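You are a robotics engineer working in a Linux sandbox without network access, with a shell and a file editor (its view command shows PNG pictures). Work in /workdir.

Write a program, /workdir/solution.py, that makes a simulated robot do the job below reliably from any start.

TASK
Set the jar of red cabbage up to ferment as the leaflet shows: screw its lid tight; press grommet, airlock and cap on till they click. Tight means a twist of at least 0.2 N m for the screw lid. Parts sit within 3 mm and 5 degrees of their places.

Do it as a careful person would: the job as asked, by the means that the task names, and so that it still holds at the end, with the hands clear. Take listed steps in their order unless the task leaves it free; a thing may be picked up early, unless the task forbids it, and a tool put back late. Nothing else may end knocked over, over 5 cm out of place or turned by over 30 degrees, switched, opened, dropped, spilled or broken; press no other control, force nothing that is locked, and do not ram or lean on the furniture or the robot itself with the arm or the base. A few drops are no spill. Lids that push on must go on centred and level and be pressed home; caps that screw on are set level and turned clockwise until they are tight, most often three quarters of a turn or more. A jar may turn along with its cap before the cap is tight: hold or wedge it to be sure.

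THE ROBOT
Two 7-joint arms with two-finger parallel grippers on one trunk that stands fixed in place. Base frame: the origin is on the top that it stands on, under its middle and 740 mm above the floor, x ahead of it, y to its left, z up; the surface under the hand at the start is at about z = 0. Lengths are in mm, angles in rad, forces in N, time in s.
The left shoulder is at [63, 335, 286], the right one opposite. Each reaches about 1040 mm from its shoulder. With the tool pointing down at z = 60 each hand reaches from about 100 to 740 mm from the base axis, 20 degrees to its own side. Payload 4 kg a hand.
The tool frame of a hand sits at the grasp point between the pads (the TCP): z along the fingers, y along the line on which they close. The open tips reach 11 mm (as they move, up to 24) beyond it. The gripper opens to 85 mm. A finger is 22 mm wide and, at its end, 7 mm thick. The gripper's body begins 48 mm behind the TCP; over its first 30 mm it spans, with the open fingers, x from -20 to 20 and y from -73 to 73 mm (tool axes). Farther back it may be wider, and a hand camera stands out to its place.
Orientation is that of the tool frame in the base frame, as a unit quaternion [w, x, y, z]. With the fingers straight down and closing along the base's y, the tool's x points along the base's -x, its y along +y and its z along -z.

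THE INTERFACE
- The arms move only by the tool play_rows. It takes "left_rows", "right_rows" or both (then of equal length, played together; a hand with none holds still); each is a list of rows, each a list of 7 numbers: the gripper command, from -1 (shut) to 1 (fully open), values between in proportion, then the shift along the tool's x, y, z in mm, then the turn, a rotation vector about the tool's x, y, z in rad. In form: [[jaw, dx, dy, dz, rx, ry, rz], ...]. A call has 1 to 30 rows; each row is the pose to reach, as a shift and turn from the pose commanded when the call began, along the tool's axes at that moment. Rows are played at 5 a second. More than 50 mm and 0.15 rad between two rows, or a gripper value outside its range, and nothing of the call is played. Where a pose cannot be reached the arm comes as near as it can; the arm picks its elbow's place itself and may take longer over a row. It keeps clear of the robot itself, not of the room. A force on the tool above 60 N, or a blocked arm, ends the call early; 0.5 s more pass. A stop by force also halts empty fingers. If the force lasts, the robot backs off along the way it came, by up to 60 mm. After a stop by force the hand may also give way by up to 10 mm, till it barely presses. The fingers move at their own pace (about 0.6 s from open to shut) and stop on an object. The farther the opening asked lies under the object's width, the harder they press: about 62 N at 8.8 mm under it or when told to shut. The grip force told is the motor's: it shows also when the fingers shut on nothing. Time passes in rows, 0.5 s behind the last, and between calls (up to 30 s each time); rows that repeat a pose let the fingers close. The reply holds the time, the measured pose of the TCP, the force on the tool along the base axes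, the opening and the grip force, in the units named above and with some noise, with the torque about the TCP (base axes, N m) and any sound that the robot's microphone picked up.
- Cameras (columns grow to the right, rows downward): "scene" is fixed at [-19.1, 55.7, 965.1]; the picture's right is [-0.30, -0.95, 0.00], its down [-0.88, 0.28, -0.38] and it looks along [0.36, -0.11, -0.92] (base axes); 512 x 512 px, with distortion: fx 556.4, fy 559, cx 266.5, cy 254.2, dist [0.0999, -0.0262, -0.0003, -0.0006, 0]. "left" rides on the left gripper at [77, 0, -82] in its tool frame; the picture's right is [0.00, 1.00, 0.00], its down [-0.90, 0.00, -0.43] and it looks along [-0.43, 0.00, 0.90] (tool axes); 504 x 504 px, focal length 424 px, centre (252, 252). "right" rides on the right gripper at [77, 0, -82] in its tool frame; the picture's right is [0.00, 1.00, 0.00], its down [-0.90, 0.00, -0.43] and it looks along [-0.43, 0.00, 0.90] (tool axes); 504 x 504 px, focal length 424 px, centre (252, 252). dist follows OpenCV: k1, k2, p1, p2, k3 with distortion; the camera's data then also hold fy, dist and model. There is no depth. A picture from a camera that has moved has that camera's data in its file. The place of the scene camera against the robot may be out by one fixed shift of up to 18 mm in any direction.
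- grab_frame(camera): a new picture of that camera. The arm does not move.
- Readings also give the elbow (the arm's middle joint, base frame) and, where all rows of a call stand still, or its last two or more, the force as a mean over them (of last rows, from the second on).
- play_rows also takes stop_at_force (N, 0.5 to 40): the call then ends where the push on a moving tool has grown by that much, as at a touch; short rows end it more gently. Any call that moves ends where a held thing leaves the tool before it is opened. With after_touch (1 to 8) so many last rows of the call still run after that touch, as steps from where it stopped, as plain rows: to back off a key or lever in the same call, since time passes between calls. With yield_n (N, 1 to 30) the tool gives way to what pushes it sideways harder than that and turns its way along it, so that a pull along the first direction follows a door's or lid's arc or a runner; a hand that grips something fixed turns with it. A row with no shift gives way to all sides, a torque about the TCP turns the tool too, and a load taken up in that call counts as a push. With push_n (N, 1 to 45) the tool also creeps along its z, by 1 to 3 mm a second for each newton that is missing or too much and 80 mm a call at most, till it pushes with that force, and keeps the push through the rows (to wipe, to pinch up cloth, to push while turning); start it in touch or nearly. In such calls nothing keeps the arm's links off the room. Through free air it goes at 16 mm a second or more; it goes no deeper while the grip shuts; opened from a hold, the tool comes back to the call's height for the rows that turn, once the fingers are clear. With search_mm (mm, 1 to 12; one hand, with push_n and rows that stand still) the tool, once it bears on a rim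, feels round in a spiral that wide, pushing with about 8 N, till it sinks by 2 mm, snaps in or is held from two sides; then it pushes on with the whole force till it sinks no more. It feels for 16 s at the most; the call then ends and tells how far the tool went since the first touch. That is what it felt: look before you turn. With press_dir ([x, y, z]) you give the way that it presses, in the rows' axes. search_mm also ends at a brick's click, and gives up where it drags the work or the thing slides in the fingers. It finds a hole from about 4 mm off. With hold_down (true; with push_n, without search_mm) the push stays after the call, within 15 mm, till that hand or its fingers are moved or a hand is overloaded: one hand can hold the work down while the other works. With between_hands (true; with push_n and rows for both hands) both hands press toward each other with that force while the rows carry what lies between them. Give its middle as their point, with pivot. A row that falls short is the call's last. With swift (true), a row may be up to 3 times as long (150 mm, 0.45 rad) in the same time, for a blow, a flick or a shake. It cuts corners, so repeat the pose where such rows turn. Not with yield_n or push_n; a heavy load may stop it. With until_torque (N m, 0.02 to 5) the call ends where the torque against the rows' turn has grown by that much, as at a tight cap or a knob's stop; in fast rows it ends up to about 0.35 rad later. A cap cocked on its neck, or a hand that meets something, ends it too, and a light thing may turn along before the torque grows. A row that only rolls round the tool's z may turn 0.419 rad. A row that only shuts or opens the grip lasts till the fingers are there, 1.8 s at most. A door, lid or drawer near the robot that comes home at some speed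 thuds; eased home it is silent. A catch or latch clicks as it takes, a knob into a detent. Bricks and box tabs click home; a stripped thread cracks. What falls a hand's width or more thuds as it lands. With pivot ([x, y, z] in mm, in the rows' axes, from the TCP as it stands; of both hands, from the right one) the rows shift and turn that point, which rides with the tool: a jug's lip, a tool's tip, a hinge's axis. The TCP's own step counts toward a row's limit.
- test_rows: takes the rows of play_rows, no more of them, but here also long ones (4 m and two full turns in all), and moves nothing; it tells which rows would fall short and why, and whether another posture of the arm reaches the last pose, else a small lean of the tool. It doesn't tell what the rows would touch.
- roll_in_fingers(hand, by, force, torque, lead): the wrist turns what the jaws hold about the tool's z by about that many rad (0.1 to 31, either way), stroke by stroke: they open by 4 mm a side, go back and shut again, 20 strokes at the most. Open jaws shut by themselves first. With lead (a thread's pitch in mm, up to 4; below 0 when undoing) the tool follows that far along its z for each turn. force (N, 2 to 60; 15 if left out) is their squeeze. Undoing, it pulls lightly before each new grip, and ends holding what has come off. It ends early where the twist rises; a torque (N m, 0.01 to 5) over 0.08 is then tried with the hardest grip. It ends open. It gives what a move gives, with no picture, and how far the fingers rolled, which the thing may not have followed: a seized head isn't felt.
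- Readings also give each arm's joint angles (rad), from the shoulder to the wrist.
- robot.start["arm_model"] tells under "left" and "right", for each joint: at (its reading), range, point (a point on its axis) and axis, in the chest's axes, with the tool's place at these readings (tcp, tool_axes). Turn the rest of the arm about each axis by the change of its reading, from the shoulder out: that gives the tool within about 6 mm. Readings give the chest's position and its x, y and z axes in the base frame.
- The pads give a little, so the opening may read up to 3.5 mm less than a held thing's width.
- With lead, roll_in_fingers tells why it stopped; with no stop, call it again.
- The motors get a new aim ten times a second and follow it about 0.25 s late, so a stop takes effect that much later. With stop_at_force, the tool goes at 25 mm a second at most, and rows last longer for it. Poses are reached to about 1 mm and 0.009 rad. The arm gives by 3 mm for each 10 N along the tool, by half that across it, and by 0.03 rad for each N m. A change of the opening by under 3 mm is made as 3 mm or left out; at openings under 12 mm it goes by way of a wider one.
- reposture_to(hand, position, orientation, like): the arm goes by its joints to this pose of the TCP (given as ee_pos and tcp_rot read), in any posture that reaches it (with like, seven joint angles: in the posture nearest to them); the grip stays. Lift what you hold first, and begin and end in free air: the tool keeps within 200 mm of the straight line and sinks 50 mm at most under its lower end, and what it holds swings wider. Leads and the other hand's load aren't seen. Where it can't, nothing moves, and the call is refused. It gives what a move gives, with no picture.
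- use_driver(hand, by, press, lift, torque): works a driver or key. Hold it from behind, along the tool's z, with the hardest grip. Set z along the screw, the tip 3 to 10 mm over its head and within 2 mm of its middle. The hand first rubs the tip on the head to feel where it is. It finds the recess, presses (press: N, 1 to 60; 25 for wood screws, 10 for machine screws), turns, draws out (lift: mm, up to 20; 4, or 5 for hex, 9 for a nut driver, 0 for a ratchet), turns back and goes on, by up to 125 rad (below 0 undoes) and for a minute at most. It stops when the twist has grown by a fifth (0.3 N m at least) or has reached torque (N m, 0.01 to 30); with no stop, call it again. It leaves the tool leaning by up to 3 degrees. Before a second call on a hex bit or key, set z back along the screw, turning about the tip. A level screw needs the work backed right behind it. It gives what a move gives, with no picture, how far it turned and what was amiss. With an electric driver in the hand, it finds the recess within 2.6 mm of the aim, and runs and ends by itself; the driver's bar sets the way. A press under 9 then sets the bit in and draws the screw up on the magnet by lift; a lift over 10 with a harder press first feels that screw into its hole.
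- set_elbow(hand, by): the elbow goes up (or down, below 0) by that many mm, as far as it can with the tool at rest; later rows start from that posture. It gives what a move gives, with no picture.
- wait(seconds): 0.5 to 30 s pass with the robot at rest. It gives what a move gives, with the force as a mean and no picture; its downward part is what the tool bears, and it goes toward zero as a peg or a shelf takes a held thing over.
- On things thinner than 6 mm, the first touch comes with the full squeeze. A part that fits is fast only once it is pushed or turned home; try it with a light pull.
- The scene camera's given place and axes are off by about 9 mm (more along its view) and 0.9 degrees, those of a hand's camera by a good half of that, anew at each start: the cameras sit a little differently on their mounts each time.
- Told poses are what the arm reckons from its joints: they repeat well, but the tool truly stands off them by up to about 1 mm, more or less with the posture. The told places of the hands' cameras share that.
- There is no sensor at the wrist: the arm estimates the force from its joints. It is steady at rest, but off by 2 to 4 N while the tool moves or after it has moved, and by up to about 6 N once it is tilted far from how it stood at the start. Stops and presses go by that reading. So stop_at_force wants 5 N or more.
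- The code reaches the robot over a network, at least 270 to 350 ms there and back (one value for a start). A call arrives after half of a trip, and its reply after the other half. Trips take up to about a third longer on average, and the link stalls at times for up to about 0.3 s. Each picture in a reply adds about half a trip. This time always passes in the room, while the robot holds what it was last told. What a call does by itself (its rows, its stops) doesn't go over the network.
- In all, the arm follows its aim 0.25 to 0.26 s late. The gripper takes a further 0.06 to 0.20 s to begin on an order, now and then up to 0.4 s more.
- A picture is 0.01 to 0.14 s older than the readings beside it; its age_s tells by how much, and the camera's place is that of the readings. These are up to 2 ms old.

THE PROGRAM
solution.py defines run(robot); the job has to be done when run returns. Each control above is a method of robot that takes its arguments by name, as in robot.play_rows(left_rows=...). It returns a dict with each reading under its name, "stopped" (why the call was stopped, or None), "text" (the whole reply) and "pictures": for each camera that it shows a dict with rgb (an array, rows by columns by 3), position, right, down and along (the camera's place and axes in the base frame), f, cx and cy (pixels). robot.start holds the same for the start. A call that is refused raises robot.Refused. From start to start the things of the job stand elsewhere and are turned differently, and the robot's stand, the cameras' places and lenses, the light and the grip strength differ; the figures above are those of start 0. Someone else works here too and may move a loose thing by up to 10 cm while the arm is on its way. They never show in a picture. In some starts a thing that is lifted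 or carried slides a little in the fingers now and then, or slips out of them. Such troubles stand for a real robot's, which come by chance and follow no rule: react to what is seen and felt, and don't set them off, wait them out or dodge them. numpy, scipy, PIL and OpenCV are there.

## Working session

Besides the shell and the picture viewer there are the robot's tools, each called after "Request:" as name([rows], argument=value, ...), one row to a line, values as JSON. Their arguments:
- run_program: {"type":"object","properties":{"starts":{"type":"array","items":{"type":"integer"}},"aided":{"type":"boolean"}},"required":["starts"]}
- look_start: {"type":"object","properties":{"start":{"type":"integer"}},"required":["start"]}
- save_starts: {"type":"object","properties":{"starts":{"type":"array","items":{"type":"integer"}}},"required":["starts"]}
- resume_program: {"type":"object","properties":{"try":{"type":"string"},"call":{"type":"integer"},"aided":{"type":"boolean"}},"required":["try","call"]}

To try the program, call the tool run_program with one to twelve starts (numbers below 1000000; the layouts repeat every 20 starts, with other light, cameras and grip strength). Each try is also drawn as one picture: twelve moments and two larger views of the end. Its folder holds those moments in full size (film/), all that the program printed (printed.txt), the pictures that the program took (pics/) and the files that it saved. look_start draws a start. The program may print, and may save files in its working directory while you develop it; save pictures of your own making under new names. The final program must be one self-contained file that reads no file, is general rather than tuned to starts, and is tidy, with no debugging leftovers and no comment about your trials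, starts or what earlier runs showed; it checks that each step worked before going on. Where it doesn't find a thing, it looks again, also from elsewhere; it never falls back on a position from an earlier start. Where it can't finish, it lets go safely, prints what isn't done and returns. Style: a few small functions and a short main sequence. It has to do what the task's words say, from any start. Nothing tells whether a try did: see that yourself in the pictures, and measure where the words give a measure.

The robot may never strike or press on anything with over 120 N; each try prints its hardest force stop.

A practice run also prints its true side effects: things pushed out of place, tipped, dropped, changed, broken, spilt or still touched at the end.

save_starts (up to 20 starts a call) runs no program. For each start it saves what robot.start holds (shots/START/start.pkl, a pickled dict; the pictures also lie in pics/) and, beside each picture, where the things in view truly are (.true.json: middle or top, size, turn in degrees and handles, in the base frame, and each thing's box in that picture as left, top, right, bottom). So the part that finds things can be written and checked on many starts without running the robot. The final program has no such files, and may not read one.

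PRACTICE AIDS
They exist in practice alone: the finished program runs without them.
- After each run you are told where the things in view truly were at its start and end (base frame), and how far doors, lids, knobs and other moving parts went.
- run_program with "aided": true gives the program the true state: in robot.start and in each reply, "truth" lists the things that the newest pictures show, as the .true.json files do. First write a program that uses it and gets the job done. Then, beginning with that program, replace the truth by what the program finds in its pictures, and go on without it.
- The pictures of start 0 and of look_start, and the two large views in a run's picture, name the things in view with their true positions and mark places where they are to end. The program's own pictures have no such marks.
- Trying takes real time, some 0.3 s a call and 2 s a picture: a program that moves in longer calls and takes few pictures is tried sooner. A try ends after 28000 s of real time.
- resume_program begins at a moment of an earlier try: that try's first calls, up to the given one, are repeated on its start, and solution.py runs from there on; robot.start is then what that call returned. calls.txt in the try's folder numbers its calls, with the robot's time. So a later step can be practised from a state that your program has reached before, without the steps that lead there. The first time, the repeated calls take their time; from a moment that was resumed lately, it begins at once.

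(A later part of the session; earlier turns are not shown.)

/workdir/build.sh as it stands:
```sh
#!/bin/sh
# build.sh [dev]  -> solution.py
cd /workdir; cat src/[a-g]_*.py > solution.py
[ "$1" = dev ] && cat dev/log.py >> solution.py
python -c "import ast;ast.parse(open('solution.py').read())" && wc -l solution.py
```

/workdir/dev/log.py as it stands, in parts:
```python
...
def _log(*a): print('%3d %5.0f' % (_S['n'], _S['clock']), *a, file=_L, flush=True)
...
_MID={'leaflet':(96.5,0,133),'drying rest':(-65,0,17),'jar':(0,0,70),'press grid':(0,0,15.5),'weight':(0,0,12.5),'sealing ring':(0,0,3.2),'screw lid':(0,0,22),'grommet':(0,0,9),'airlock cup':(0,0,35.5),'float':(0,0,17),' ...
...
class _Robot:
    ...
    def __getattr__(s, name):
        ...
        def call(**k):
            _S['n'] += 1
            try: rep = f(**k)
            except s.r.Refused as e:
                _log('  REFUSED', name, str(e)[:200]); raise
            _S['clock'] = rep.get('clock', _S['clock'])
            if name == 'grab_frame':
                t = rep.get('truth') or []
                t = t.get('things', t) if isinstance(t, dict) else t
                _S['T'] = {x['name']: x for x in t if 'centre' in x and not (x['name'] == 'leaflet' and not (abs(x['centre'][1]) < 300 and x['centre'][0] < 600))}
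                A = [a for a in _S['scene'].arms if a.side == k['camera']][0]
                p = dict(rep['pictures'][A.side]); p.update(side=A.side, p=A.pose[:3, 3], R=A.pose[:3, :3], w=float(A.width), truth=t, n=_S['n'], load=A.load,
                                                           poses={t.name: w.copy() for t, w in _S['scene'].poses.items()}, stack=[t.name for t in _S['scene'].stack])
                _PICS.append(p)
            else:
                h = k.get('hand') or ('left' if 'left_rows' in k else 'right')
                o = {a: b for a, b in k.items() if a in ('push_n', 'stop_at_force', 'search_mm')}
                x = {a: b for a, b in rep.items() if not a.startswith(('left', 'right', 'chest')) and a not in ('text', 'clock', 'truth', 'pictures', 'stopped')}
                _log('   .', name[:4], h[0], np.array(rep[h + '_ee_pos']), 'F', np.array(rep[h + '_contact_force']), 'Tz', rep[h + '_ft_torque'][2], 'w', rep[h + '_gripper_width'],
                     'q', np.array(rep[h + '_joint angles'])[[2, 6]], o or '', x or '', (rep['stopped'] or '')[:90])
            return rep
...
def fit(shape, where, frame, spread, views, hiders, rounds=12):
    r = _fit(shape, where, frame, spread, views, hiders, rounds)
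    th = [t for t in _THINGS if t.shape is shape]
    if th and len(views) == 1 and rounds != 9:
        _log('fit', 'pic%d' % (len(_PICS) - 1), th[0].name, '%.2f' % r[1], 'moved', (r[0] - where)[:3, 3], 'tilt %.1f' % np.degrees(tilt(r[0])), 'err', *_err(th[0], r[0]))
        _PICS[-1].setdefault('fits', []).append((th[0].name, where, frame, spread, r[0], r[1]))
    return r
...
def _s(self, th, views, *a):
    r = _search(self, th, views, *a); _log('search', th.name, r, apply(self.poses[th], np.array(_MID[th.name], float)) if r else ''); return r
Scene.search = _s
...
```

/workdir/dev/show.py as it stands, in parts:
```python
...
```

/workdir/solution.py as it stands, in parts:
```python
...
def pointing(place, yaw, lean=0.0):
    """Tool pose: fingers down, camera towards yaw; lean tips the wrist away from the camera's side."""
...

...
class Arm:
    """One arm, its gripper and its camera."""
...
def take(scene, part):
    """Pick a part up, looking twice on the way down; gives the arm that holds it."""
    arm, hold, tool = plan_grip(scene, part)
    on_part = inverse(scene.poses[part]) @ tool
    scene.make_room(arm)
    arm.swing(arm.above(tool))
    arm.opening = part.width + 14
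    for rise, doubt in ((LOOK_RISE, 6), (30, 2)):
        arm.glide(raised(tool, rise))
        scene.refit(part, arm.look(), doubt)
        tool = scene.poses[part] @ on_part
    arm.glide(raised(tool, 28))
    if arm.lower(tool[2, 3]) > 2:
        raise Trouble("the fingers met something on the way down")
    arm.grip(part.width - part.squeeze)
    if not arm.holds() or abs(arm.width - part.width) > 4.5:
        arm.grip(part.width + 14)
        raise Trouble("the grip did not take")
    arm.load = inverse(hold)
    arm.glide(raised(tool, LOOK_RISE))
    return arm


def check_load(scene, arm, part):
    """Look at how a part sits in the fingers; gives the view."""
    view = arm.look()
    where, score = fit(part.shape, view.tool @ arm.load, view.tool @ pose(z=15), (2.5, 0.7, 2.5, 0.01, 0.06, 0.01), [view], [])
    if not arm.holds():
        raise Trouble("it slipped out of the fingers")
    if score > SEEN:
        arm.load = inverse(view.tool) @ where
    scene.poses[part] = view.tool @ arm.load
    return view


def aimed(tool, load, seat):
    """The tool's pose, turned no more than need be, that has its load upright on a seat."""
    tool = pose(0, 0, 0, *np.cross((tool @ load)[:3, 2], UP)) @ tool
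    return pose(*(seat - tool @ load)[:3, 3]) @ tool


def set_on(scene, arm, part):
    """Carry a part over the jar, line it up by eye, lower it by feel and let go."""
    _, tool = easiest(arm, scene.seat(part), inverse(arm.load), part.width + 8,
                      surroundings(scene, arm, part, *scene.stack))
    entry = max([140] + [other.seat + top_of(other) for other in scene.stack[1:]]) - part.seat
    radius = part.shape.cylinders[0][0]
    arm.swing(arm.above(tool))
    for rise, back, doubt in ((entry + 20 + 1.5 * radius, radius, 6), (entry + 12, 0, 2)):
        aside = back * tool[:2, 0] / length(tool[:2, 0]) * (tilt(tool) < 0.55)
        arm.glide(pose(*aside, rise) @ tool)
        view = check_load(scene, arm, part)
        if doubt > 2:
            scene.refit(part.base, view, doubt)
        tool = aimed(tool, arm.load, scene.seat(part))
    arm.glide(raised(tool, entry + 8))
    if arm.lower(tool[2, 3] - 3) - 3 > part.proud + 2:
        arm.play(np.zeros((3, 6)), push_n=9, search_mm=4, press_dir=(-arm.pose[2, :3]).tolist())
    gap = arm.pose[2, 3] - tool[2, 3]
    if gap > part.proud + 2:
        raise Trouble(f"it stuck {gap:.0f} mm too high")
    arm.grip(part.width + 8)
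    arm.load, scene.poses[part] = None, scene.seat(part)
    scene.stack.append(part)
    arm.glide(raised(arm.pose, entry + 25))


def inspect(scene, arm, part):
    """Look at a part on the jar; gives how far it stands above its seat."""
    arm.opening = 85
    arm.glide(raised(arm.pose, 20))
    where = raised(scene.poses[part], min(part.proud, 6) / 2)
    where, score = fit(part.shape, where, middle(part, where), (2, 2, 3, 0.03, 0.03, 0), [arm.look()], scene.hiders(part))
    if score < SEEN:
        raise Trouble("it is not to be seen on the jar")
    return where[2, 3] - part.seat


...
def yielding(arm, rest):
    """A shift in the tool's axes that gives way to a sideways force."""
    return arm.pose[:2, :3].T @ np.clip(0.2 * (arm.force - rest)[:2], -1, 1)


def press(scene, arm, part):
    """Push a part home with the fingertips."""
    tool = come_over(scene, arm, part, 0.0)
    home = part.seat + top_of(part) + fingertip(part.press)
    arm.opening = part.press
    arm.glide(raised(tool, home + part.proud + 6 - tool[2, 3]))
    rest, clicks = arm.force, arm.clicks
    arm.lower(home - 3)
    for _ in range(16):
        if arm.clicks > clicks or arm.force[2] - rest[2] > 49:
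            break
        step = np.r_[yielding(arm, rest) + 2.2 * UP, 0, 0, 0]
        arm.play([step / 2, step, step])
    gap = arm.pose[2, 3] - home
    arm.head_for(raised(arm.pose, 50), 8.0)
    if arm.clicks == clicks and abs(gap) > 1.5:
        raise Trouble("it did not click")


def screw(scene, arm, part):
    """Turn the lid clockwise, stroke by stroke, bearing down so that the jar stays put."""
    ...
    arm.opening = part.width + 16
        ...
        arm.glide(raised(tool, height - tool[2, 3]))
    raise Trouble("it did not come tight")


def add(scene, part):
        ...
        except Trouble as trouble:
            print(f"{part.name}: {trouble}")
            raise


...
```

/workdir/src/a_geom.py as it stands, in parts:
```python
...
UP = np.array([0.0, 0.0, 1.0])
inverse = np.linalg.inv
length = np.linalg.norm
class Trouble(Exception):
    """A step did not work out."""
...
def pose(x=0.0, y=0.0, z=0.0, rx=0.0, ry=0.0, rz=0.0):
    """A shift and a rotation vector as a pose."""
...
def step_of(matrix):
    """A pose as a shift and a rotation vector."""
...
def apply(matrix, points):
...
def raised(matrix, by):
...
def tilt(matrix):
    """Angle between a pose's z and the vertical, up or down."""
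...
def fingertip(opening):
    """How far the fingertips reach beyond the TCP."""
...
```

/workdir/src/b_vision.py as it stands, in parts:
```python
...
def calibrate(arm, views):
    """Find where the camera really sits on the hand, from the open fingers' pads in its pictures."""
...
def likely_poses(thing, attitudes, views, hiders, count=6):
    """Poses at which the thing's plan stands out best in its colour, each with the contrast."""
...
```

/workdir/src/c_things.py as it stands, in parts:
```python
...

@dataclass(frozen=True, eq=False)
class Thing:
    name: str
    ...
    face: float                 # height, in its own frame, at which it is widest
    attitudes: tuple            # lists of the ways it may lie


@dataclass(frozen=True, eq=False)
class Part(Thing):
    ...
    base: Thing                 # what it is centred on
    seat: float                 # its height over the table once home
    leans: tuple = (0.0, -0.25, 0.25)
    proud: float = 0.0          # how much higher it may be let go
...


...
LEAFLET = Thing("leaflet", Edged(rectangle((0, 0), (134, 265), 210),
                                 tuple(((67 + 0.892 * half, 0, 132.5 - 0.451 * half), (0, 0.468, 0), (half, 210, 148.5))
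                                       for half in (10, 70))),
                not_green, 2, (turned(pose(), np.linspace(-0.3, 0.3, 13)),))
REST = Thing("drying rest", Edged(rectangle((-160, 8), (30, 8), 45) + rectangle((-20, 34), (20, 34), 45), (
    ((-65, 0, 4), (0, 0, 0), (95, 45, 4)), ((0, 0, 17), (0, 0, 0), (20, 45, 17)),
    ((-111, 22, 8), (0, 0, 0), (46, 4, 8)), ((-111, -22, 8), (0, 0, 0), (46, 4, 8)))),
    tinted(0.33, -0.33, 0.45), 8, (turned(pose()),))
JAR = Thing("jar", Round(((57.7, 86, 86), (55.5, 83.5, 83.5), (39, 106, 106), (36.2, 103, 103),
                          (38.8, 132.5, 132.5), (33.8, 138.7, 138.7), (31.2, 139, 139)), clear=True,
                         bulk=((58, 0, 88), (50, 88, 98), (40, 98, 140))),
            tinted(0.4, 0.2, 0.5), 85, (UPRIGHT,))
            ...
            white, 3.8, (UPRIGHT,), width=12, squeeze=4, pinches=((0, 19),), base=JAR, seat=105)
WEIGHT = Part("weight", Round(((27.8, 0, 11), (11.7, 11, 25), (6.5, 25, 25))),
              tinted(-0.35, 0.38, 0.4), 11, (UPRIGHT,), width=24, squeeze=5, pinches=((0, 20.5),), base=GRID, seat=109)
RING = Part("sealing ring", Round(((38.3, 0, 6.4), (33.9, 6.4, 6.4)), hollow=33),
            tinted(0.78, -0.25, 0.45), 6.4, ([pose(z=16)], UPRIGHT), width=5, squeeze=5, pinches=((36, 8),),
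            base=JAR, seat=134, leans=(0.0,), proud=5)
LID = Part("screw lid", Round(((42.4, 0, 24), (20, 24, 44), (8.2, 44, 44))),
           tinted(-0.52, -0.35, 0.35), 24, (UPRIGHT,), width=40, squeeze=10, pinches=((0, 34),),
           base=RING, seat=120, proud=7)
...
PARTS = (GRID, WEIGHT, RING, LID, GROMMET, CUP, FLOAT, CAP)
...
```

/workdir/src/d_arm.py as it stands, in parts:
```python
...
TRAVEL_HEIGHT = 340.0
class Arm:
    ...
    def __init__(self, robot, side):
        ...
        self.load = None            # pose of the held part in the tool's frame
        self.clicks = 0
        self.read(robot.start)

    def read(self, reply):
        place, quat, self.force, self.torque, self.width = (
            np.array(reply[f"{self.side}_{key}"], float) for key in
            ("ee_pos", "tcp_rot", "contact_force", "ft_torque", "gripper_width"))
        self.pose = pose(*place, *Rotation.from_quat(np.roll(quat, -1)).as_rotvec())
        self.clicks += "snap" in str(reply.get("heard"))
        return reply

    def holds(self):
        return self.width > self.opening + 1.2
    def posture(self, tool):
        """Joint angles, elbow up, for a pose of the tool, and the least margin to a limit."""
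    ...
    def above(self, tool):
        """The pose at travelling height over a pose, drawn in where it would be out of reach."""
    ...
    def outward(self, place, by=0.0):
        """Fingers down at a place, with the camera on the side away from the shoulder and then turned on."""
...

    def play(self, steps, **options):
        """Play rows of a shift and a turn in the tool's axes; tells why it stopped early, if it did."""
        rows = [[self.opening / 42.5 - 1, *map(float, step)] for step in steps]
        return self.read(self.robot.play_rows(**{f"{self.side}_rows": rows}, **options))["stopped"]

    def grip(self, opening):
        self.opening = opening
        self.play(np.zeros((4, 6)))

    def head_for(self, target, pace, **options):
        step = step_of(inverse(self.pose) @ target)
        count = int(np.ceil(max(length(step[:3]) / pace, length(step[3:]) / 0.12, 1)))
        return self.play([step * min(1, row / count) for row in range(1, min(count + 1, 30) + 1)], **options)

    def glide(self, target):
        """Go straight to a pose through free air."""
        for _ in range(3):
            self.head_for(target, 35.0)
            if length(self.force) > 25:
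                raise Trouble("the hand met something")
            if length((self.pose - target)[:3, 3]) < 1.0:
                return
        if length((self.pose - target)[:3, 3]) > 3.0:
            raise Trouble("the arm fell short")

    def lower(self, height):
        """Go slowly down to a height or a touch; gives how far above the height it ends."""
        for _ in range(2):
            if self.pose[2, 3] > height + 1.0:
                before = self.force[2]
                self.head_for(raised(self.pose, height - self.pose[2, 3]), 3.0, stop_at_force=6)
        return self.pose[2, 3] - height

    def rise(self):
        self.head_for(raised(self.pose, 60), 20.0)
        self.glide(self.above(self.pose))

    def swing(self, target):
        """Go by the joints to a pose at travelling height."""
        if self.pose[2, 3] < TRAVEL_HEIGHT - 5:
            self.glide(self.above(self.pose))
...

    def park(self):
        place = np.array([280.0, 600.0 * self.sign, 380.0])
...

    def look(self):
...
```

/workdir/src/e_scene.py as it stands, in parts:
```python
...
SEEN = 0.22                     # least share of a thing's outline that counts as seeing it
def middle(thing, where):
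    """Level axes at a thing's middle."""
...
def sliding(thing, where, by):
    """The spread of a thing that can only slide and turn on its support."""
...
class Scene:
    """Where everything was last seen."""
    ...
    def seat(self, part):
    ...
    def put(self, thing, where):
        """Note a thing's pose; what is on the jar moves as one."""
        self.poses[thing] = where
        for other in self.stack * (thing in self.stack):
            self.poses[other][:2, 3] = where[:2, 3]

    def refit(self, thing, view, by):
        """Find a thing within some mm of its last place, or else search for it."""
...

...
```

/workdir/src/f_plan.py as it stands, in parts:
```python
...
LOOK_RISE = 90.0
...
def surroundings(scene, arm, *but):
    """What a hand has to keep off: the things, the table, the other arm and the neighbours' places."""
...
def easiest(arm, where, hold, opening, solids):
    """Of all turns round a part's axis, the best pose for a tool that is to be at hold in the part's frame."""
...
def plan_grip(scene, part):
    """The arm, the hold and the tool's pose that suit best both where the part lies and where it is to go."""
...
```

View /workdir/tmp/m.png

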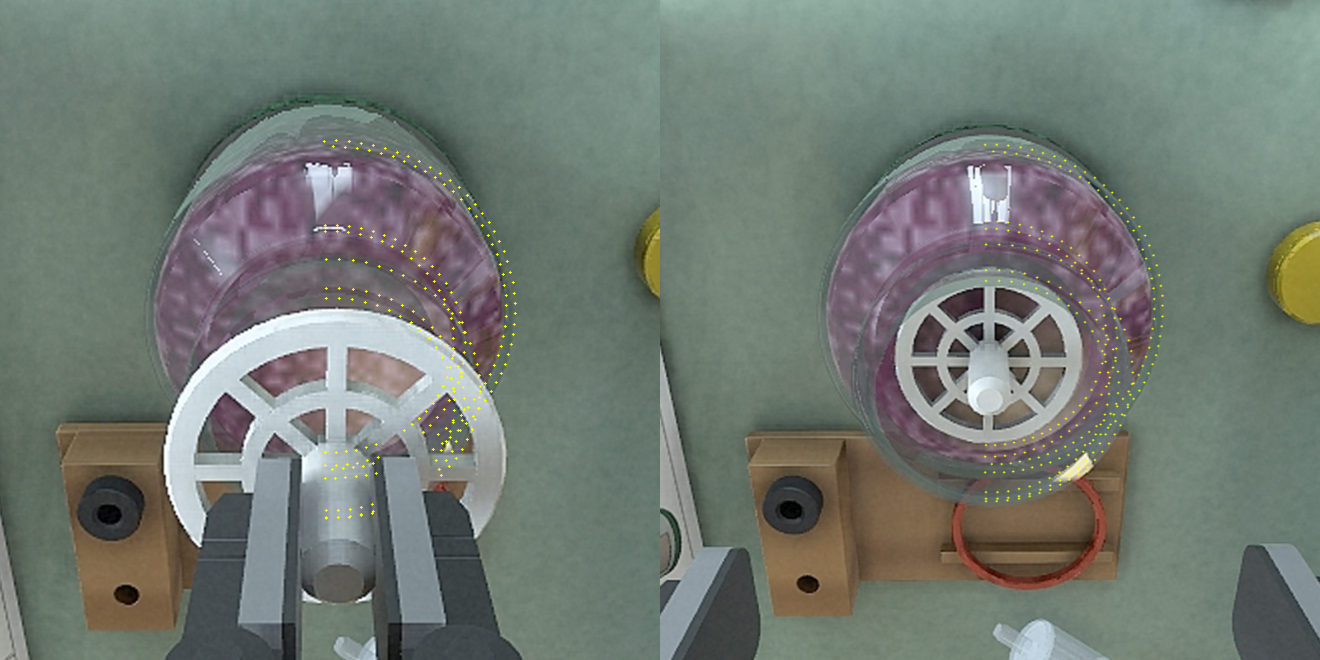

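```bash
cd /workdir && python - <<'EOF'
d=open('src/c_things.py').read()
d=d.replace("pinches=((36, 8),),\n            base=JAR, seat=134, leans=(0.0,), proud=5)","pinches=((36, 5.5),),\n            base=JAR, seat=134, leans=(0.0,), proud=7)")
d=d.replace("(6.5, 25, 25)","(7.3, 25, 25)")
d=d.replace('''    attitudes: tuple            # lists of the ways it may lie
''','''    attitudes: tuple            # lists of the ways it may lie
    seat: float = 0.0           # its height over the table once home
''').replace('''    seat: float                 # its height over the table once home
''','').replace('''@dataclass(frozen=True, eq=False)
class Part''','''@dataclass(frozen=True, eq=False, kw_only=True)
class Part''')
open('src/c_things.py','w').write(d)

a=open('src/d_arm.py').read()
a=a.replace('''        self.clicks = 0
        self.read(robot.start)

    def read(self, reply):
''','''        self.clicks = 0
        self.read(robot.start, np.eye(4))

    def read(self, reply, aim):
        """Take in the readings; the aim is the pose that the next rows start from."""
''').replace('''        self.clicks += "snap" in str(reply.get("heard"))
        return reply
''','''        self.clicks += "snap" in str(reply.get("heard"))
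        lag = step_of(inverse(aim) @ self.pose)
        self.aim = self.pose if reply.get("stopped") or length(lag[:3]) > 2.5 or length(lag[3:]) > 0.02 else aim
''')
i=a.index('    def play('); j=a.index('    def park(')
a=a[:i]+'''    def play(self, steps, **options):
        """Play rows of a shift and a turn in the tool's axes, at the opening last asked."""
        rows = [[self.opening / 42.5 - 1, *map(float, step)] for step in steps]
        self.read(self.robot.play_rows(**{f"{self.side}_rows": rows}, **options), self.aim @ pose(*steps[-1]))

    def grip(self, opening):
        self.opening = opening
        self.play(np.zeros((4, 6)))

    def glide(self, target):
        """Go straight to a pose through free air, easing in and out."""
        for _ in range(3):
            step = step_of(inverse(self.aim) @ target)
            count = 2 + int(max(length(step[:3]) / 28, length(step[3:]) / 0.08))
            self.play(np.outer(np.r_[1 - np.cos(np.linspace(0, np.pi, count + 1)[1:]), 2] / 2, step))
            if length(self.force) > 25:
                raise Trouble("the hand met something")
            if length((self.aim - target)[:3, 3]) < 0.3:
                return
        raise Trouble("the arm fell short")

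    def lower(self, height, slack):
        """Go slowly down to a height, or to a touch; tells whether it got within slack of it."""
        for _ in range(2):
            step = np.r_[(height - self.aim[2, 3]) * self.aim[2, :3], 0, 0, 0]
            self.play(np.linspace(0, step, 2 + min(29, int(length(step) / 3)))[1:], stop_at_force=6)
            if self.pose[2, 3] < height + slack:
                return True
        return False

    def rise(self, by):
        """Ease off what the hand bears on and go straight up."""
        self.play(np.outer(np.linspace(0.1, 1, 10) ** 2, np.r_[by * self.aim[2, :3], 0, 0, 0]))

    def swing(self, target):
        """Go up to travelling height and by the joints to a pose there."""
        if self.pose[2, 3] < TRAVEL_HEIGHT - 5:
            self.glide(self.above(self.aim))
        quat = np.roll(Rotation.from_matrix(target[:3, :3]).as_quat(), 1)
        self.read(self.robot.reposture_to(hand=self.side, position=target[:3, 3].tolist(), orientation=quat.tolist(),
                                          like=self.posture(target)[0].tolist()), target)

'''+a[j:]
open('src/d_arm.py','w').write(a)

e=open('src/e_scene.py').read()
i=e.index('    def refit(')
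e=e[:i]+'''    def lose(self, thing):
        """Forget where a thing is, so that it is searched for."""
        del self.poses[JAR if thing in self.stack else thing]

    def refit(self, thing, view, by):
        """Find a thing within some mm of its last place."""
        where = self.poses[thing]
        where, score = fit(thing.shape, where, middle(thing, where), sliding(thing, where, by), [view],
                           self.hiders(thing))
        if score < SEEN:
            self.lose(thing)
            raise Trouble(f"the {thing.name} is not where it was")
        self.put(thing, where)

    def search(self, thing, views):
        """Find a thing anywhere on the table."""
        hiders, found = self.hiders(thing), []
        for attitudes in [[pose(z=thing.seat)]] if thing in self.stack else thing.attitudes:
            for where, contrast in likely_poses(thing, attitudes, views, hiders):
                where, score = fit(thing.shape, where, middle(thing, where), sliding(thing, where, 5), views, hiders, 9)
                found.append((score * contrast, where, score))
        _, where, score = max(found, key=lambda candidate: candidate[0])
        if thing in PARTS and thing not in self.stack:
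            askew, better = fit(thing.shape, where, middle(thing, where), (3, 3, 5, 0.12, 0.12, 0.05), views, hiders)
            if better > 1.25 * score:
                where, score = askew, better
        if score > SEEN:
            self.put(thing, where)

    def make_room(self, arm):
        self.arms[self.arms[0] is arm].park()

    def survey(self, shift):
        """Look round with the free hands and find the jar and all that is not yet on it."""
        views = []
        for arm in self.arms:
            if arm.load is None:
                self.make_room(arm)
                arm.grip(85)
                for yaw in np.linspace(-2.6, 2.6, 6):
                    arm.swing(arm.outward(np.array([290 - shift, (130 - shift) * arm.sign, TRAVEL_HEIGHT]), yaw))
                    views.append(arm.look())
                if arm.mount is None:
                    calibrate(arm, views[-6:])
        on_jar = next(thing for thing in (LID, RING, JAR) if thing in self.stack)
        loose = [part for part in PARTS if part not in self.stack]
        for thing in [LEAFLET, on_jar, REST] + loose:
            self.search(thing, views)

    def find(self, *things):
        """Look round, from other places if need be, till the things are found."""
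        for shift in (0, 70, -70, None):
            missing = [thing.name for thing in things if thing not in self.poses]
            if missing and shift is None:
                raise Trouble("not found: " + ", ".join(missing))
            if missing:
                self.survey(shift)

'''
e=e.replace('''        for other in self.stack * (thing in self.stack):
            self.poses[other][:2, 3] = where[:2, 3]
''','''        for other in self.stack * (thing in self.stack):
            self.poses[other] = pose(*where[:2, 3], other.seat)
''')
open('src/e_scene.py','w').write(e)
a=open('src/d_arm.py').read()
a=a.replace('''        self.clicks = 0
''','''        self.mount = None           # pose of the camera in the tool's frame
        self.clicks = 0
''')
open('src/d_arm.py','w').write(a)
EOF
cat > src/g_steps.py <<'EOF'

# ---------------------------------------------------------------- the steps

def top_of(part):
    return max(high for _, _, high in part.shape.cylinders)


def take(scene, part):
    """Pick a part up, looking twice on the way down; gives the arm that holds it."""
    arm, hold, tool = plan_grip(scene, part)
    on_part = inverse(scene.poses[part]) @ tool
    scene.make_room(arm)
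    arm.swing(arm.above(tool))
    arm.opening = part.width + 14
    for rise, doubt in ((LOOK_RISE, 6), (30, 2)):
        arm.glide(raised(tool, rise))
        scene.refit(part, arm.look(), doubt)
        tool = scene.poses[part] @ on_part
    arm.glide(raised(tool, 28))
    if not arm.lower(tool[2, 3], 2):
        raise Trouble("the fingers met something on the way down")
    arm.grip(part.width - part.squeeze)
    if not arm.holds() or abs(arm.width - part.width) > 4.5:
        arm.grip(part.width + 14)
        raise Trouble("the grip did not take")
    arm.load = inverse(hold)
    arm.glide(raised(tool, LOOK_RISE))
    return arm


def check_grip(arm):
    if not arm.holds():
        raise Trouble("it slipped out of the fingers")


def check_load(scene, arm, part):
    """Look at how a part sits in the fingers; gives the view."""
    check_grip(arm)
    view = arm.look()
    where, score = fit(part.shape, view.tool @ arm.load, view.tool @ pose(z=15), (2.5, 0.7, 2.5, 0.01, 0.06, 0.01),
                       [view], [])
    if score > SEEN:
        arm.load = inverse(view.tool) @ where
    scene.poses[part] = view.tool @ arm.load
    return view


def aimed(tool, load, seat):
    """The tool's pose, turned no more than need be, that has its load upright on a seat."""
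    tool = pose(0, 0, 0, *np.cross((tool @ load)[:3, 2], UP)) @ tool
    return pose(*(seat - tool @ load)[:3, 3]) @ tool


def set_on(scene, arm, part):
    """Carry a part over the jar, line it up by eye, lower it by feel and let go."""
    check_grip(arm)
    _, tool = easiest(arm, scene.seat(part), inverse(arm.load), part.width + 8,
                      surroundings(scene, arm, part, *scene.stack))
    entry = max([140] + [other.seat + top_of(other) for other in scene.stack[1:]]) - part.seat
    scene.make_room(arm)
    arm.swing(arm.above(tool))
    past_load = raised(scene.seat(part), entry) - tool @ pose(55, 0, 130)
    arm.glide(pose(*past_load[:3, 3]) @ tool)
    scene.refit(part.base, check_load(scene, arm, part), 6)
    arm.glide(raised(aimed(tool, arm.load, scene.seat(part)), entry + 12))
    check_load(scene, arm, part)
    tool = aimed(tool, arm.load, scene.seat(part))
    arm.glide(raised(tool, entry + 8))
    if not arm.lower(tool[2, 3] - 3, part.proud + 5):
        arm.play(np.zeros((3, 6)), push_n=9, search_mm=4, press_dir=(-arm.pose[2, :3]).tolist())
    gap = arm.pose[2, 3] - tool[2, 3]
    check_grip(arm)
    if gap > part.proud + 2:
        raise Trouble(f"it stuck {gap:.0f} mm too high")
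    arm.grip(part.width + 8)
    arm.load, scene.poses[part] = None, scene.seat(part)
    scene.stack.append(part)
    arm.glide(raised(arm.aim, entry + 25))


def inspect(scene, arm, part):
    """Look at a part on the jar from the open hand; gives its pose."""
    arm.opening = 85
    arm.glide(raised(arm.aim, 20))
    where = scene.poses[part]
    where, score = fit(part.shape, where, middle(part, where), (3, 3, 3, 0.03, 0.03, 0), [arm.look()], scene.hiders(part))
    if score < SEEN:
        raise Trouble("it is not to be seen on the jar")
    return where


def come_over(scene, arm, part, yaw):
    """Bring the hand straight over a part on the jar, by eye; gives the tool's pose at the table's height."""
    tool = arm.outward(scene.seat(part)[:3, 3] + (top_of(part) + 40) * UP, yaw)
    scene.make_room(arm)
    arm.swing(arm.above(tool))
    arm.glide(tool)
    tool[:3, 3] = *apply(inspect(scene, arm, part), top_of(part) * UP)[:2], 0
    return tool


def yielding(arm, rest):
    """A shift in the tool's axes that gives way to a sideways force."""
    return np.clip(0.2 * (arm.force - rest)[:2], -1, 1) @ arm.pose[:2, :3]


def press(scene, arm, part):
    """Push a part home with the fingertips."""
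    tool = come_over(scene, arm, part, 0.0)
    home = part.seat + top_of(part) + fingertip(part.press)
    arm.opening = part.press
    arm.glide(raised(tool, home + part.proud + 8))
    rest, clicks = arm.force, arm.clicks
    arm.lower(home - 3, 20)
    for _ in range(16):
        if arm.clicks > clicks or arm.force[2] - rest[2] > 49:
            break
        arm.play(np.outer((0.5, 1, 1), np.r_[yielding(arm, rest) + 2.2 * UP, 0, 0, 0]))
    gap = arm.pose[2, 3] - home
    arm.rise(60)
    if arm.clicks == clicks and abs(gap) > 1.5:
        raise Trouble("it did not click")


def turn_lid(arm, push):
    """One stroke clockwise, bearing down so that the jar stays put; gives how far it went and the twist."""
    rest, angle = arm.force, 0.0
    arm.grip(LID.width - 12)
    arm.play(np.zeros((8, 6)), push_n=push)
    for _ in range(8):
        before, give = arm.pose, yielding(arm, rest)
        arm.play([np.r_[give * min(1, row / 4), 0, 0, 0.06 * row] for row in range(1, 19)],
                 push_n=push, until_torque=0.4)
        angle, twist = angle + step_of(inverse(before) @ arm.pose)[5], arm.torque[2]
        if twist > 0.5 or angle > 3:
            break
    arm.rise(0.35 * push)
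    arm.grip(LID.width + 16)
    return angle, twist


def screw(scene, arm):
    """Screw the lid tight, stroke by stroke."""
    tool = raised(come_over(scene, arm, LID, 1.7), LID.seat + 32 + fingertip(LID.width))
    arm.opening = LID.width + 16
    arm.glide(raised(tool, 25))
    if not arm.lower(tool[2, 3], 3):
        raise Trouble("the fingers met something on the way down")
    for stroke in range(6):
        angle, twist = turn_lid(arm, 38 if stroke else 12)
        if twist > 0.5:
            return arm.rise(50)
        arm.play(np.linspace(0, (0, 0, 0, 0, 0, -angle), 13)[1:])
        arm.glide(tool)
    raise Trouble("it did not come tight")


def fit_part(scene, part):
    """Carry on with a part from where it is now: in the open, in a hand or on the jar."""
    arm = next((arm for arm in scene.arms if arm.load is not None), None)
    scene.find(LEAFLET, JAR, part)
    if part not in scene.stack:
        arm = arm or take(scene, part)
        set_on(scene, arm, part)
    arm = arm or scene.arms[scene.poses[JAR][1, 3] > 0]
    if part is LID:
        screw(scene, arm)
    elif part.press is not None:
        press(scene, arm, part)
    inspect(scene, arm, part)


def recover(scene, part):
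    """Lift the hands clear, and forget a part that has fallen."""
    for arm in scene.arms:
        if arm.pose[2, 3] < TRAVEL_HEIGHT - 60:
            arm.rise(60)
        if arm.load is not None and not arm.holds():
            arm.load = None
            scene.lose(part)


def run(robot):
    scene = Scene(robot)
    for part in PARTS:
        for _ in range(4):
            try:
                fit_part(scene, part)
                break
            except (Trouble, robot.Refused) as trouble:
                print(f"{part.name}: {trouble}")
                recover(scene, part)
        else:
            return print("Not done from this on:", part.name)
    for arm in scene.arms:
        arm.park()
EOF
python - <<'EOF'
s=open('/workdir/dev/log.py').read()
s=s.replace("_log('search', th.name, r, apply(self.poses[th], np.array(_MID[th.name], float)) if r else ''); return r","W = self.poses.get(th); _log('search', th.name, None if W is None else (apply(W, np.array(_MID[th.name], float)), round(float(np.degrees(tilt(W))))), _S.pop('sc', ''))")
s=s.replace("    th = [t for t in _THINGS if t.shape is shape]\n","    th = [t for t in _THINGS if t.shape is shape]\n    if len(views) > 1: _S['sc'] = _S.get('sc', '') + ' %d' % (100 * r[1])\n")
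s=s.replace("x or '', (rep['stopped'] or '')[:90])","rep.get('heard', ''), (rep['stopped'] or '').split('): ')[-1][:(150 if 'search_mm' in k else 36)])").replace("o or '',","','.join(a[:4] for a in o),")
open('/workdir/dev/log.py','w').write(s)
EOF
./build.sh dev
```

```text
936 solution.py
```

Request:
run_program(starts=[1], aided=true)

```text
start 1: the program ran to its end; ended at 962 s after 310 calls; force stops 0; side effects: none; picture: runs/020_start1/film.png
truly, at the start (base frame, mm): jar of red cabbage middle [280.0, -29.0, 70.0], turned -88.0 degrees; press grid middle [355.0, -247.0, 16.0], turned -90.0 degrees; stoneware weight middle [181.0, -161.0, 13.0], turned -171.0 degrees; sealing ring middle [260.0, 100.0, 19.0], turned -90.0 degrees; float middle [182.0, 239.0, 17.0], turned 13.0 degrees; screw lid middle [226.0, -281.0, 22.0], turned 58.0 degrees; grommet middle [370.0, 73.0, 36.0], turned -90.0 degrees; airlock cup middle [247.0, 191.0, 18.0], turned 142.0 degrees; airlock cap middle [134.0, -26.0, 8.0], turned -89.0 degrees; leaflet middle [529.0, 80.0, 133.0], turned -90.0 degrees; drying rest middle [305.0, 100.0, 17.0], turned -90.0 degrees; leaflet middle [721.0, 130.0, 133.0], turned 90.0 degrees
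truly, at the end (base frame, mm): jar of red cabbage middle [282.0, -38.0, 70.0], turned -100.0 degrees; float middle [182.0, 239.0, 17.0], turned 13.0 degrees; screw lid middle [282.0, -38.0, 147.0], turned -157.0 degrees; grommet middle [370.0, 73.0, 36.0], turned -90.0 degrees; airlock cup middle [247.0, 191.0, 18.0], turned 142.0 degrees; airlock cap middle [134.0, -26.0, 8.0], turned -89.0 degrees; knurled nut middle [255.0, -540.0, 205.0], turned -90.0 degrees; copper hopper middle [255.0, -540.0, 144.0], turned -90.0 degrees; drying rest middle [305.0, 100.0, 17.0], turned -90.0 degrees; leaflet middle [529.0, 80.0, 133.0], turned -90.0 degrees; coffee mill middle [255.0, -540.0, 103.0], turned -90.0 degrees; grounds drawer middle [237.0, -540.0, 44.0], turned -90.0 degrees; scrap tray middle [240.0, -705.0, 14.0], turned -90.0 degrees; leaflet middle [529.0, -690.0, 133.0], turned -90.0 degrees; new burr middle [220.0, -410.0, 41.0], turned -90.0 degrees
press grid: the press grid is not where it was
sealing ring: it slipped out of the fingers
sealing ring: it slipped out of the fingers
screw lid: it did not come tight
Traceback (most recent call last):
  File "solution.py", line 934, in run
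    try: _run(_Robot(robot))
         ~~~~^^^^^^^^^^^^^^^
  File "solution.py", line 854, in run
    fit_part(scene, part)
    ~~~~~~~~^^^^^^^^^^^^^
  File "solution.py", line 831, in fit_part
    arm = arm or scene.arms[scene.poses[JAR][1, 3] > 0]
                 ~~~~~~~~~~^^^^^^^^^^^^^^^^^^^^^^^^^^^^
TypeError: list indices must be integers or slices, not numpy.bool
```

```bash
cd /workdir && cat > dev/lg.sh <<'EOF'
#!/bin/sh
# lg.sh RUN from to : full log between call numbers;  lg.sh RUN : summary
f=$(ls -d /workdir/runs/$1*)/log.txt
if [ -z "$2" ]; then grep -v '    \. ' $f | grep -v -e ' >> inspect' | cut -c1-130; else awk -v a=$2 -v b=$3 '$1>=a && $1<=b' $f | cut -c1-${4:-150}; fi
EOF
chmod +x dev/lg.sh; dev/lg.sh 020 | grep -v 'search [ldwsgaf]' | head -60; grep -n 'held thing' runs/020_start1/log.txt | cut -c1-150
```

```text
  0     0 >> survey  
 29    80 search jar (array([281.2, -28.5,  70. ]), 0)  25 15 8 9 11 5
 29    80 search press grid (array([ 355. , -246.3,   19.8]), 2)  34 4 5 4 5 2 45
 29    80 >> take  press grid
 33   130 fit pic12 press grid 0.48 moved [0.2 0.5 0. ] tilt 2.1 err [0.3 1.2 3.8] true [355.0, -247.0, 16.0] tilt 0
 35   132 fit pic13 press grid 0.04 moved [-0.2 -1.5  0. ] tilt 2.1 err [-41.9  39.7   3.8] true [397.0, -287.0, 16.0] tilt 0
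 35   132 !! take the press grid is not where it was
 36   136 >> survey  
 64   210 search jar (array([280.9, -28.7,  70. ]), 0)  25 20 8 13 10 4
 64   210 search press grid (array([ 397.1, -287.3,   15.5]), 0)  35 4 5 7 6 4 44
 64   210 >> take  press grid
 68   261 fit pic26 press grid 0.65 moved [0.8 1.  0. ] tilt 0.0 err [ 0.9  0.7 -0.5] true [397.0, -287.0, 16.0] tilt 0
 70   263 fit pic27 press grid 0.59 moved [-0.3 -0.3  0. ] tilt 0.0 err [ 0.6  0.4 -0.5] true [397.0, -287.0, 16.0] tilt 0
 74   272 >> set_on  left press grid
 78   287 fit pic28 press grid 0.63 moved [-0.   0.4  0.2] tilt 0.1 err [ 0.1  0.8 -0. ] true [281.0, 27.0, 249.0] tilt 0
 78   287 fit pic28 jar 0.43 moved [-0.7  1.   0. ] tilt 0.0 err [0.2 1.3 0. ] true [280.0, -29.0, 70.0] tilt 0
 80   290 fit pic29 press grid 0.62 moved [-0.  0. -0.] tilt 0.3 err [0.8 1.3 0.1] true [279.0, -28.0, 167.0] tilt 1
 86   302 fit pic30 press grid 0.72 moved [0.7 0.7 0.2] tilt 0.5 err [-0.   1.1 -0.3] true [281.0, -28.0, 121.0] tilt 0
 86   302 >> take  weight
 90   310 fit pic31 weight 0.72 moved [-0.7  0.1  0. ] tilt 0.0 err [-0.   0.3 -0.5] true [181.0, -161.0, 13.0] tilt 0
 92   312 fit pic32 weight 0.58 moved [0.1 0.1 0. ] tilt 0.0 err [ 0.   0.4 -0.5] true [181.0, -161.0, 13.0] tilt 0
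 96   321 >> set_on  left weight
100   328 fit pic33 weight 0.67 moved [ 0.3 -0.3 -1.5] tilt 2.5 err [ 0.7  2.1 -1.1] true [280.0, 26.0, 244.0] tilt 0
100   328 fit pic33 press grid 0.82 moved [0.6 0.7 0. ] tilt 0.0 err [-0.2  1.  -0.5] true [281.0, -28.0, 121.0] tilt 0
102   331 fit pic34 weight 0.60 moved [0.  0.2 0. ] tilt 0.0 err [ 1.   1.9 -1.4] true [280.0, -28.0, 166.0] tilt 2
108   342 fit pic35 weight 0.65 moved [ 0.3 -0.2 -0.8] tilt 0.9 err [ 0.3  1.7 -1.3] true [281.0, -29.0, 122.0] tilt 0
108   342 >> take  sealing ring
113   360 fit pic36 sealing ring 0.73 moved [ 0.2 -1.   0. ] tilt 0.0 err [ 0.6 -0.   0.2] true [260.0, 100.0, 19.0] tilt 0
115   363 fit pic37 sealing ring 0.69 moved [-0.1 -0.   0. ] tilt 0.0 err [ 0.5 -0.   0.2] true [260.0, 100.0, 19.0] tilt 0
119   372 >> set_on  right sealing ring
123   384 !! set_on it slipped out of the fingers
124   387 >> survey  
153   469 search jar (array([280.9, -28.9,  70. ]), 0)  29 3 2 7 20 4
153   469 >> take  sealing ring
156   514 fit pic50 sealing ring 0.75 moved [ 0.5 -0.3  0. ] tilt 0.0 err [ 0.4 -0.2  0.2] true [92.0, 78.0, 3.0] tilt 180
158   516 fit pic51 sealing ring 0.74 moved [0.  0.1 0. ] tilt 0.0 err [ 0.4 -0.1  0.2] true [92.0, 78.0, 3.0] tilt 180
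163   526 >> set_on  right sealing ring
163   526 !! set_on it slipped out of the fingers
164   529 >> survey  
193   614 search jar (array([280.8, -29.2,  70. ]), 0)  28 4 2 6 12 4
193   614 >> take  sealing ring
196   648 fit pic64 sealing ring 0.74 moved [ 0.6 -0.1  0. ] tilt 0.0 err ?
198   650 fit pic65 sealing ring 0.72 moved [0.  0.2 0. ] tilt 0.0 err ?
202   659 >> set_on  right sealing ring
206   668 fit pic66 sealing ring 0.50 moved [0.2 1.1 2.5] tilt 4.5 err [-0.2  1.5 -3.6] true [217.0, -15.0, 256.0] tilt 180
206   668 fit pic66 jar 0.45 moved [-0.8  0.6  0. ] tilt 0.0 err [-0.   0.4  0. ] true [280.0, -29.0, 70.0] tilt 0
208   671 fit pic67 sealing ring 0.50 moved [ 0.6 -0.   0.8] tilt 0.9 err [ 0.2  1.3 -3.1] true [281.0, -29.0, 159.0] tilt 176
216   694 fit pic68 sealing ring 0.49 moved [-2.4 -4.   0.5] tilt 3.4 err [ 0.5  0.2 -3.3] true [277.0, -33.0, 141.0] tilt 170
216   694 >> take  screw lid
221   714 fit pic69 screw lid 0.74 moved [0.4 0.3 0. ] tilt 0.0 err [0.4 0.1 0. ] true [226.0, -281.0, 22.0] tilt 0
223   716 fit pic70 screw lid 0.62 moved [-0.1 -0.1  0. ] tilt 0.0 err [ 0.3 -0.   0. ] true [226.0, -281.0, 22.0] tilt 0
227   725 >> set_on  left screw lid
231   733 fit pic71 screw lid 0.69 moved [ 0.  -0.   0.6] tilt 1.0 err [0.1 0.3 0.1] true [241.0, -67.0, 243.0] tilt 0
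231   733 fit pic71 sealing ring 0.64 moved [-2.8 -3.9  0. ] tilt 0.0 err [ 0.2  0.5 -3.8] true [277.0, -33.0, 141.0] tilt 170
233   736 fit pic72 screw lid 0.68 moved [-0.  -0.1 -0.1] tilt 0.0 err [ 0.3  0.5 -0.2] true [277.0, -32.0, 174.0] tilt 1
239   758 >> screw  left
244   765 fit pic73 screw lid 0.50 moved [1.7 1.5 9.9] tilt 4.4 err [ 1.1  1.5 -0.2] true [277.0, -34.0, 152.0] tilt 7
309   959 !! screw it did not come tight
310   962 Traceback (most recent call last):
  File "solution.py", line 934, in run
134:122   382    . play r [227.8 -13.2 270.2] F [ 3.1 -2.2 -0.6] Tz 0.12 w 0.0 q [-0.  -1.3]  thud, thud the held thing left the tool; the co
174:162   524    . play r [ 66.5 103.1 113.4] F [ 2.8 -0.5 -2.3] Tz 0.17 w 0.0 q [-0.  -0.8]   the held thing left the tool; the co
285:264   830    . play l [278.7 -33.7 169.6] F [ 2.2 -3.5 -4.1] Tz -0.22 w 54.3 q [ 1.1 -1.1]   the held thing left the tool; the co
```

```bash
cd /workdir && dev/lg.sh 020 116 123 130; dev/lg.sh 020 159 162 130; dev/lg.sh 020 199 216 130; python dev/show.py 020 66,67,68,71 1.2
```

```text
116   365    . play r [224.7 100.3  67.2] F [ 2.2 -1.9  0. ] Tz 0.15 w 18.6 q [-0.   0.3]   
117   368    . play r [224.2 100.4  38.8] F [ 1.7 -1.7 -1.1] Tz 0.1 w 18.6 q [-0.   0.3] stop  
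118   370    . play r [224.5 100.3  39.9] F [ 1.4 -0.8  0.4] Tz 0.01 w 5.7 q [-0.   0.3]   
119   372    . play r [224.4  99.2 129.7] F [ 1.  -1.1 -1.1] Tz 0.0 w 5.7 q [-0.   0.3]   
119   372 >> set_on  right sealing ring
120   375    . play r [224.4  99.9 340.5] F [ 0.9 -1.   0.1] Tz 0.17 w 5.7 q [-0.1  0.3]   
121   380    . repo r [290.1   8.  340.1] F [ 2.5  1.2 -0.7] Tz 0.15 w 5.7 q [ 0.  -1.2]   
122   382    . play r [227.8 -13.2 270.2] F [ 3.1 -2.2 -0.6] Tz 0.12 w 0.0 q [-0.  -1.3]  thud, thud the held thing left the tool;
123   384    . play r [227.8 -13.2 270.1] F [ 3.2 -2.2 -0.6] Tz 0.11 w 0.0 q [-0.  -1.3]   
123   384 !! set_on it slipped out of the fingers
159   518    . play r [ 66.5 102.8  51.4] F [ 1.6 -0.1 -0.6] Tz 0.23 w 19.8 q [-0.  -0.8]   
160   521    . play r [ 66.6 103.4  23.6] F [ 2.2 -2.   1.6] Tz 0.22 w 19.4 q [-0.  -0.8] stop  
161   523    . play r [ 66.6 103.5  23.7] F [ 2.3 -0.7  0.3] Tz 0.13 w 6.1 q [-0.  -0.8]   
162   524    . play r [ 66.5 103.1 113.4] F [ 2.8 -0.5 -2.3] Tz 0.17 w 0.0 q [-0.  -0.8]   the held thing left the tool; the co
199   652    . play r [ 61.7 111.8  51.1] F [ 3.8 -0.3 -0.4] Tz 0.21 w 18.6 q [-0.  -0.8]   
200   655    . play r [ 61.3 111.7  23.6] F [ 2.5 -0.5  0.2] Tz 0.2 w 19.4 q [-0.  -0.8] stop  
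201   657    . play r [ 61.4 111.8  23.7] F [ 3.4 -0.1  0.4] Tz 0.13 w 6.1 q [-0.  -0.8]   
202   659    . play r [ 61.4 111.8 113.6] F [2.5 0.2 0.2] Tz 0.12 w 6.1 q [-0.  -0.8]   
202   659 >> set_on  right sealing ring
203   662    . play r [ 61.5 111.6 340.2] F [ 2.7 -0.2 -1.2] Tz 0.05 w 5.7 q [-0.1 -0.8]   
204   666    . repo r [306.3  -4.1 339.9] F [1.7 1.9 0.1] Tz 0.29 w 5.7 q [ 0.  -1.7]   
205   668    . play r [241.6   9.9 270.1] F [2.6 1.  0.3] Tz 0.16 w 5.7 q [-0.1 -1.9]   
206   668 fit pic66 sealing ring 0.50 moved [0.2 1.1 2.5] tilt 4.5 err [-0.2  1.5 -3.6] true [217.0, -15.0, 256.0] tilt 180
206   668 fit pic66 jar 0.45 moved [-0.8  0.6  0. ] tilt 0.0 err [-0.   0.4  0. ] true [280.0, -29.0, 70.0] tilt 0
207   671    . play r [306.6  -5.  171.4] F [ 2.7 -0.9 -1.3] Tz 0.17 w 5.7 q [-0.  -1.6]   
208   671 fit pic67 sealing ring 0.50 moved [ 0.6 -0.   0.8] tilt 0.9 err [ 0.2  1.3 -3.1] true [281.0, -29.0, 159.0] tilt 176
209   673    . play r [306.5  -5.2 166.6] F [ 1.9 -0.7 -1. ] Tz 0.09 w 5.7 q [-0.  -1.6]   
210   675    . play r [306.5  -4.9 163.9] F [ 1.2 -1.3 -1.8] Tz 0.09 w 5.7 q [-0.  -1.6] stop  the force on the tool changed by as
211   676    . play r [306.5  -4.9 163.9] F [ 1.4 -2.3 -2.2] Tz 0.09 w 5.7 q [-0.  -1.6] stop  the force on the tool changed by as
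212   689    . play r [302.5  -7.2 158.6] F [ 1.3 -1.1  1.4] Tz 0.18 w 5.7 q [-0.  -1.6] push,sear  it sank and bears again, or is
213   691    . play r [302.5  -7.2 158.6] F [ 0.7 -2.1  1.3] Tz 0.25 w 12.9 q [-0.  -1.6]   
214   693    . play r [302.6  -7.2 189.7] F [0.5 0.  0. ] Tz 0.16 w 12.9 q [-0.  -1.6]   
214   693 >> inspect  right sealing ring
215   694    . play r [302.7  -7.1 209.6] F [ 0.5 -0.7 -0.2] Tz 0.01 w 85.1 q [-0.  -1.6]   
216   694 fit pic68 sealing ring 0.49 moved [-2.4 -4.   0.5] tilt 3.4 err [ 0.5  0.2 -3.3] true [277.0, -33.0, 141.0] tilt 170
216   694 >> take  screw lid
```

View /workdir/tmp/m.png

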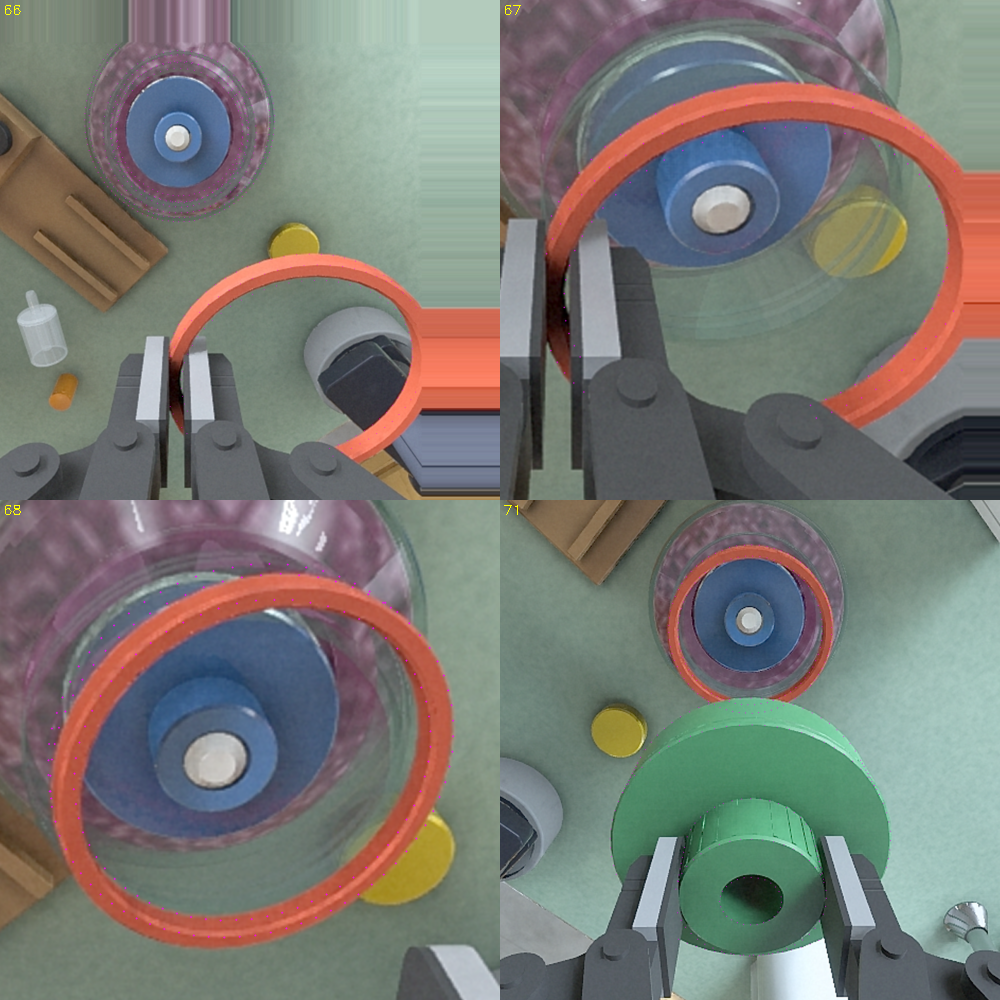

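```bash
cd /workdir
cat > dev/exp.sh <<'EOF'
#!/bin/sh
cd /workdir; cat src/[a-g]_*.py dev/elib.py $1 > solution.py
EOF
chmod +x dev/exp.sh
cat > dev/elib.py <<'EOF'

import pickle
np.set_printoptions(suppress=True, precision=1, linewidth=200)
def TR(robot, arm):
    t = robot.grab_frame(camera=arm.side)['truth']; t = t.get('things', t) if isinstance(t, dict) else t
    return {x['name']: x for x in t if 'centre' in x}
EOF
cat > dev/e20.py <<'EOF'
def run(robot):
    L, R = Arm(robot, 'left'), Arm(robot, 'right'); L.park(); A = R
    c = np.array([260., 100, 19])
    for ask, tips in ((0, -1), (3.5, -1), (2, -1), (3.5, -4), (0, -4), (3.5, -1), (3.5, 1.5), (0, -1)):
        tool = pointing(c + [-36, 0, -3 + tips + fingertip(5)], np.pi / 2)
        A.opening = 19
        if A.pose[2, 3] > 200: A.swing(A.above(tool))
        A.glide(raised(tool, 28)); A.lower(tool[2, 3], 2); A.grip(ask); A.grip(ask); out = []
        for d in ((0, 0, 30), (0, 0, 150), (-40, 60, 100), (0, 0, 250), (0, -40, 120), (0, 0, 20)):
            A.glide(pose(*d) @ tool); t = TR(robot, A).get('sealing ring')
            out.append('%s t%d w%.1f' % (np.round(t['centre'] - A.pose[:3, 3]).astype(int), t['tilt'], A.width) if t else 'gone')
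            if A.width < ask + 0.8: break
        print(ask, tips, ' | '.join(out))
        if A.width < ask + 0.8:
            A.grip(85); A.glide(raised(tool, 250)); t = TR(robot, A)['sealing ring']; c = np.array(t['centre']); print(' fell to', c, t['tilt'])
            if c[2] < 18 or t['tilt'] % 180 > 2: return
        else:
            A.lower(tool[2, 3], 2); A.grip(19); A.glide(raised(tool, 60)); c = np.array(TR(robot, A)['sealing ring']['centre'])
EOF
dev/exp.sh dev/e20.py
```

```text
(no output)
```

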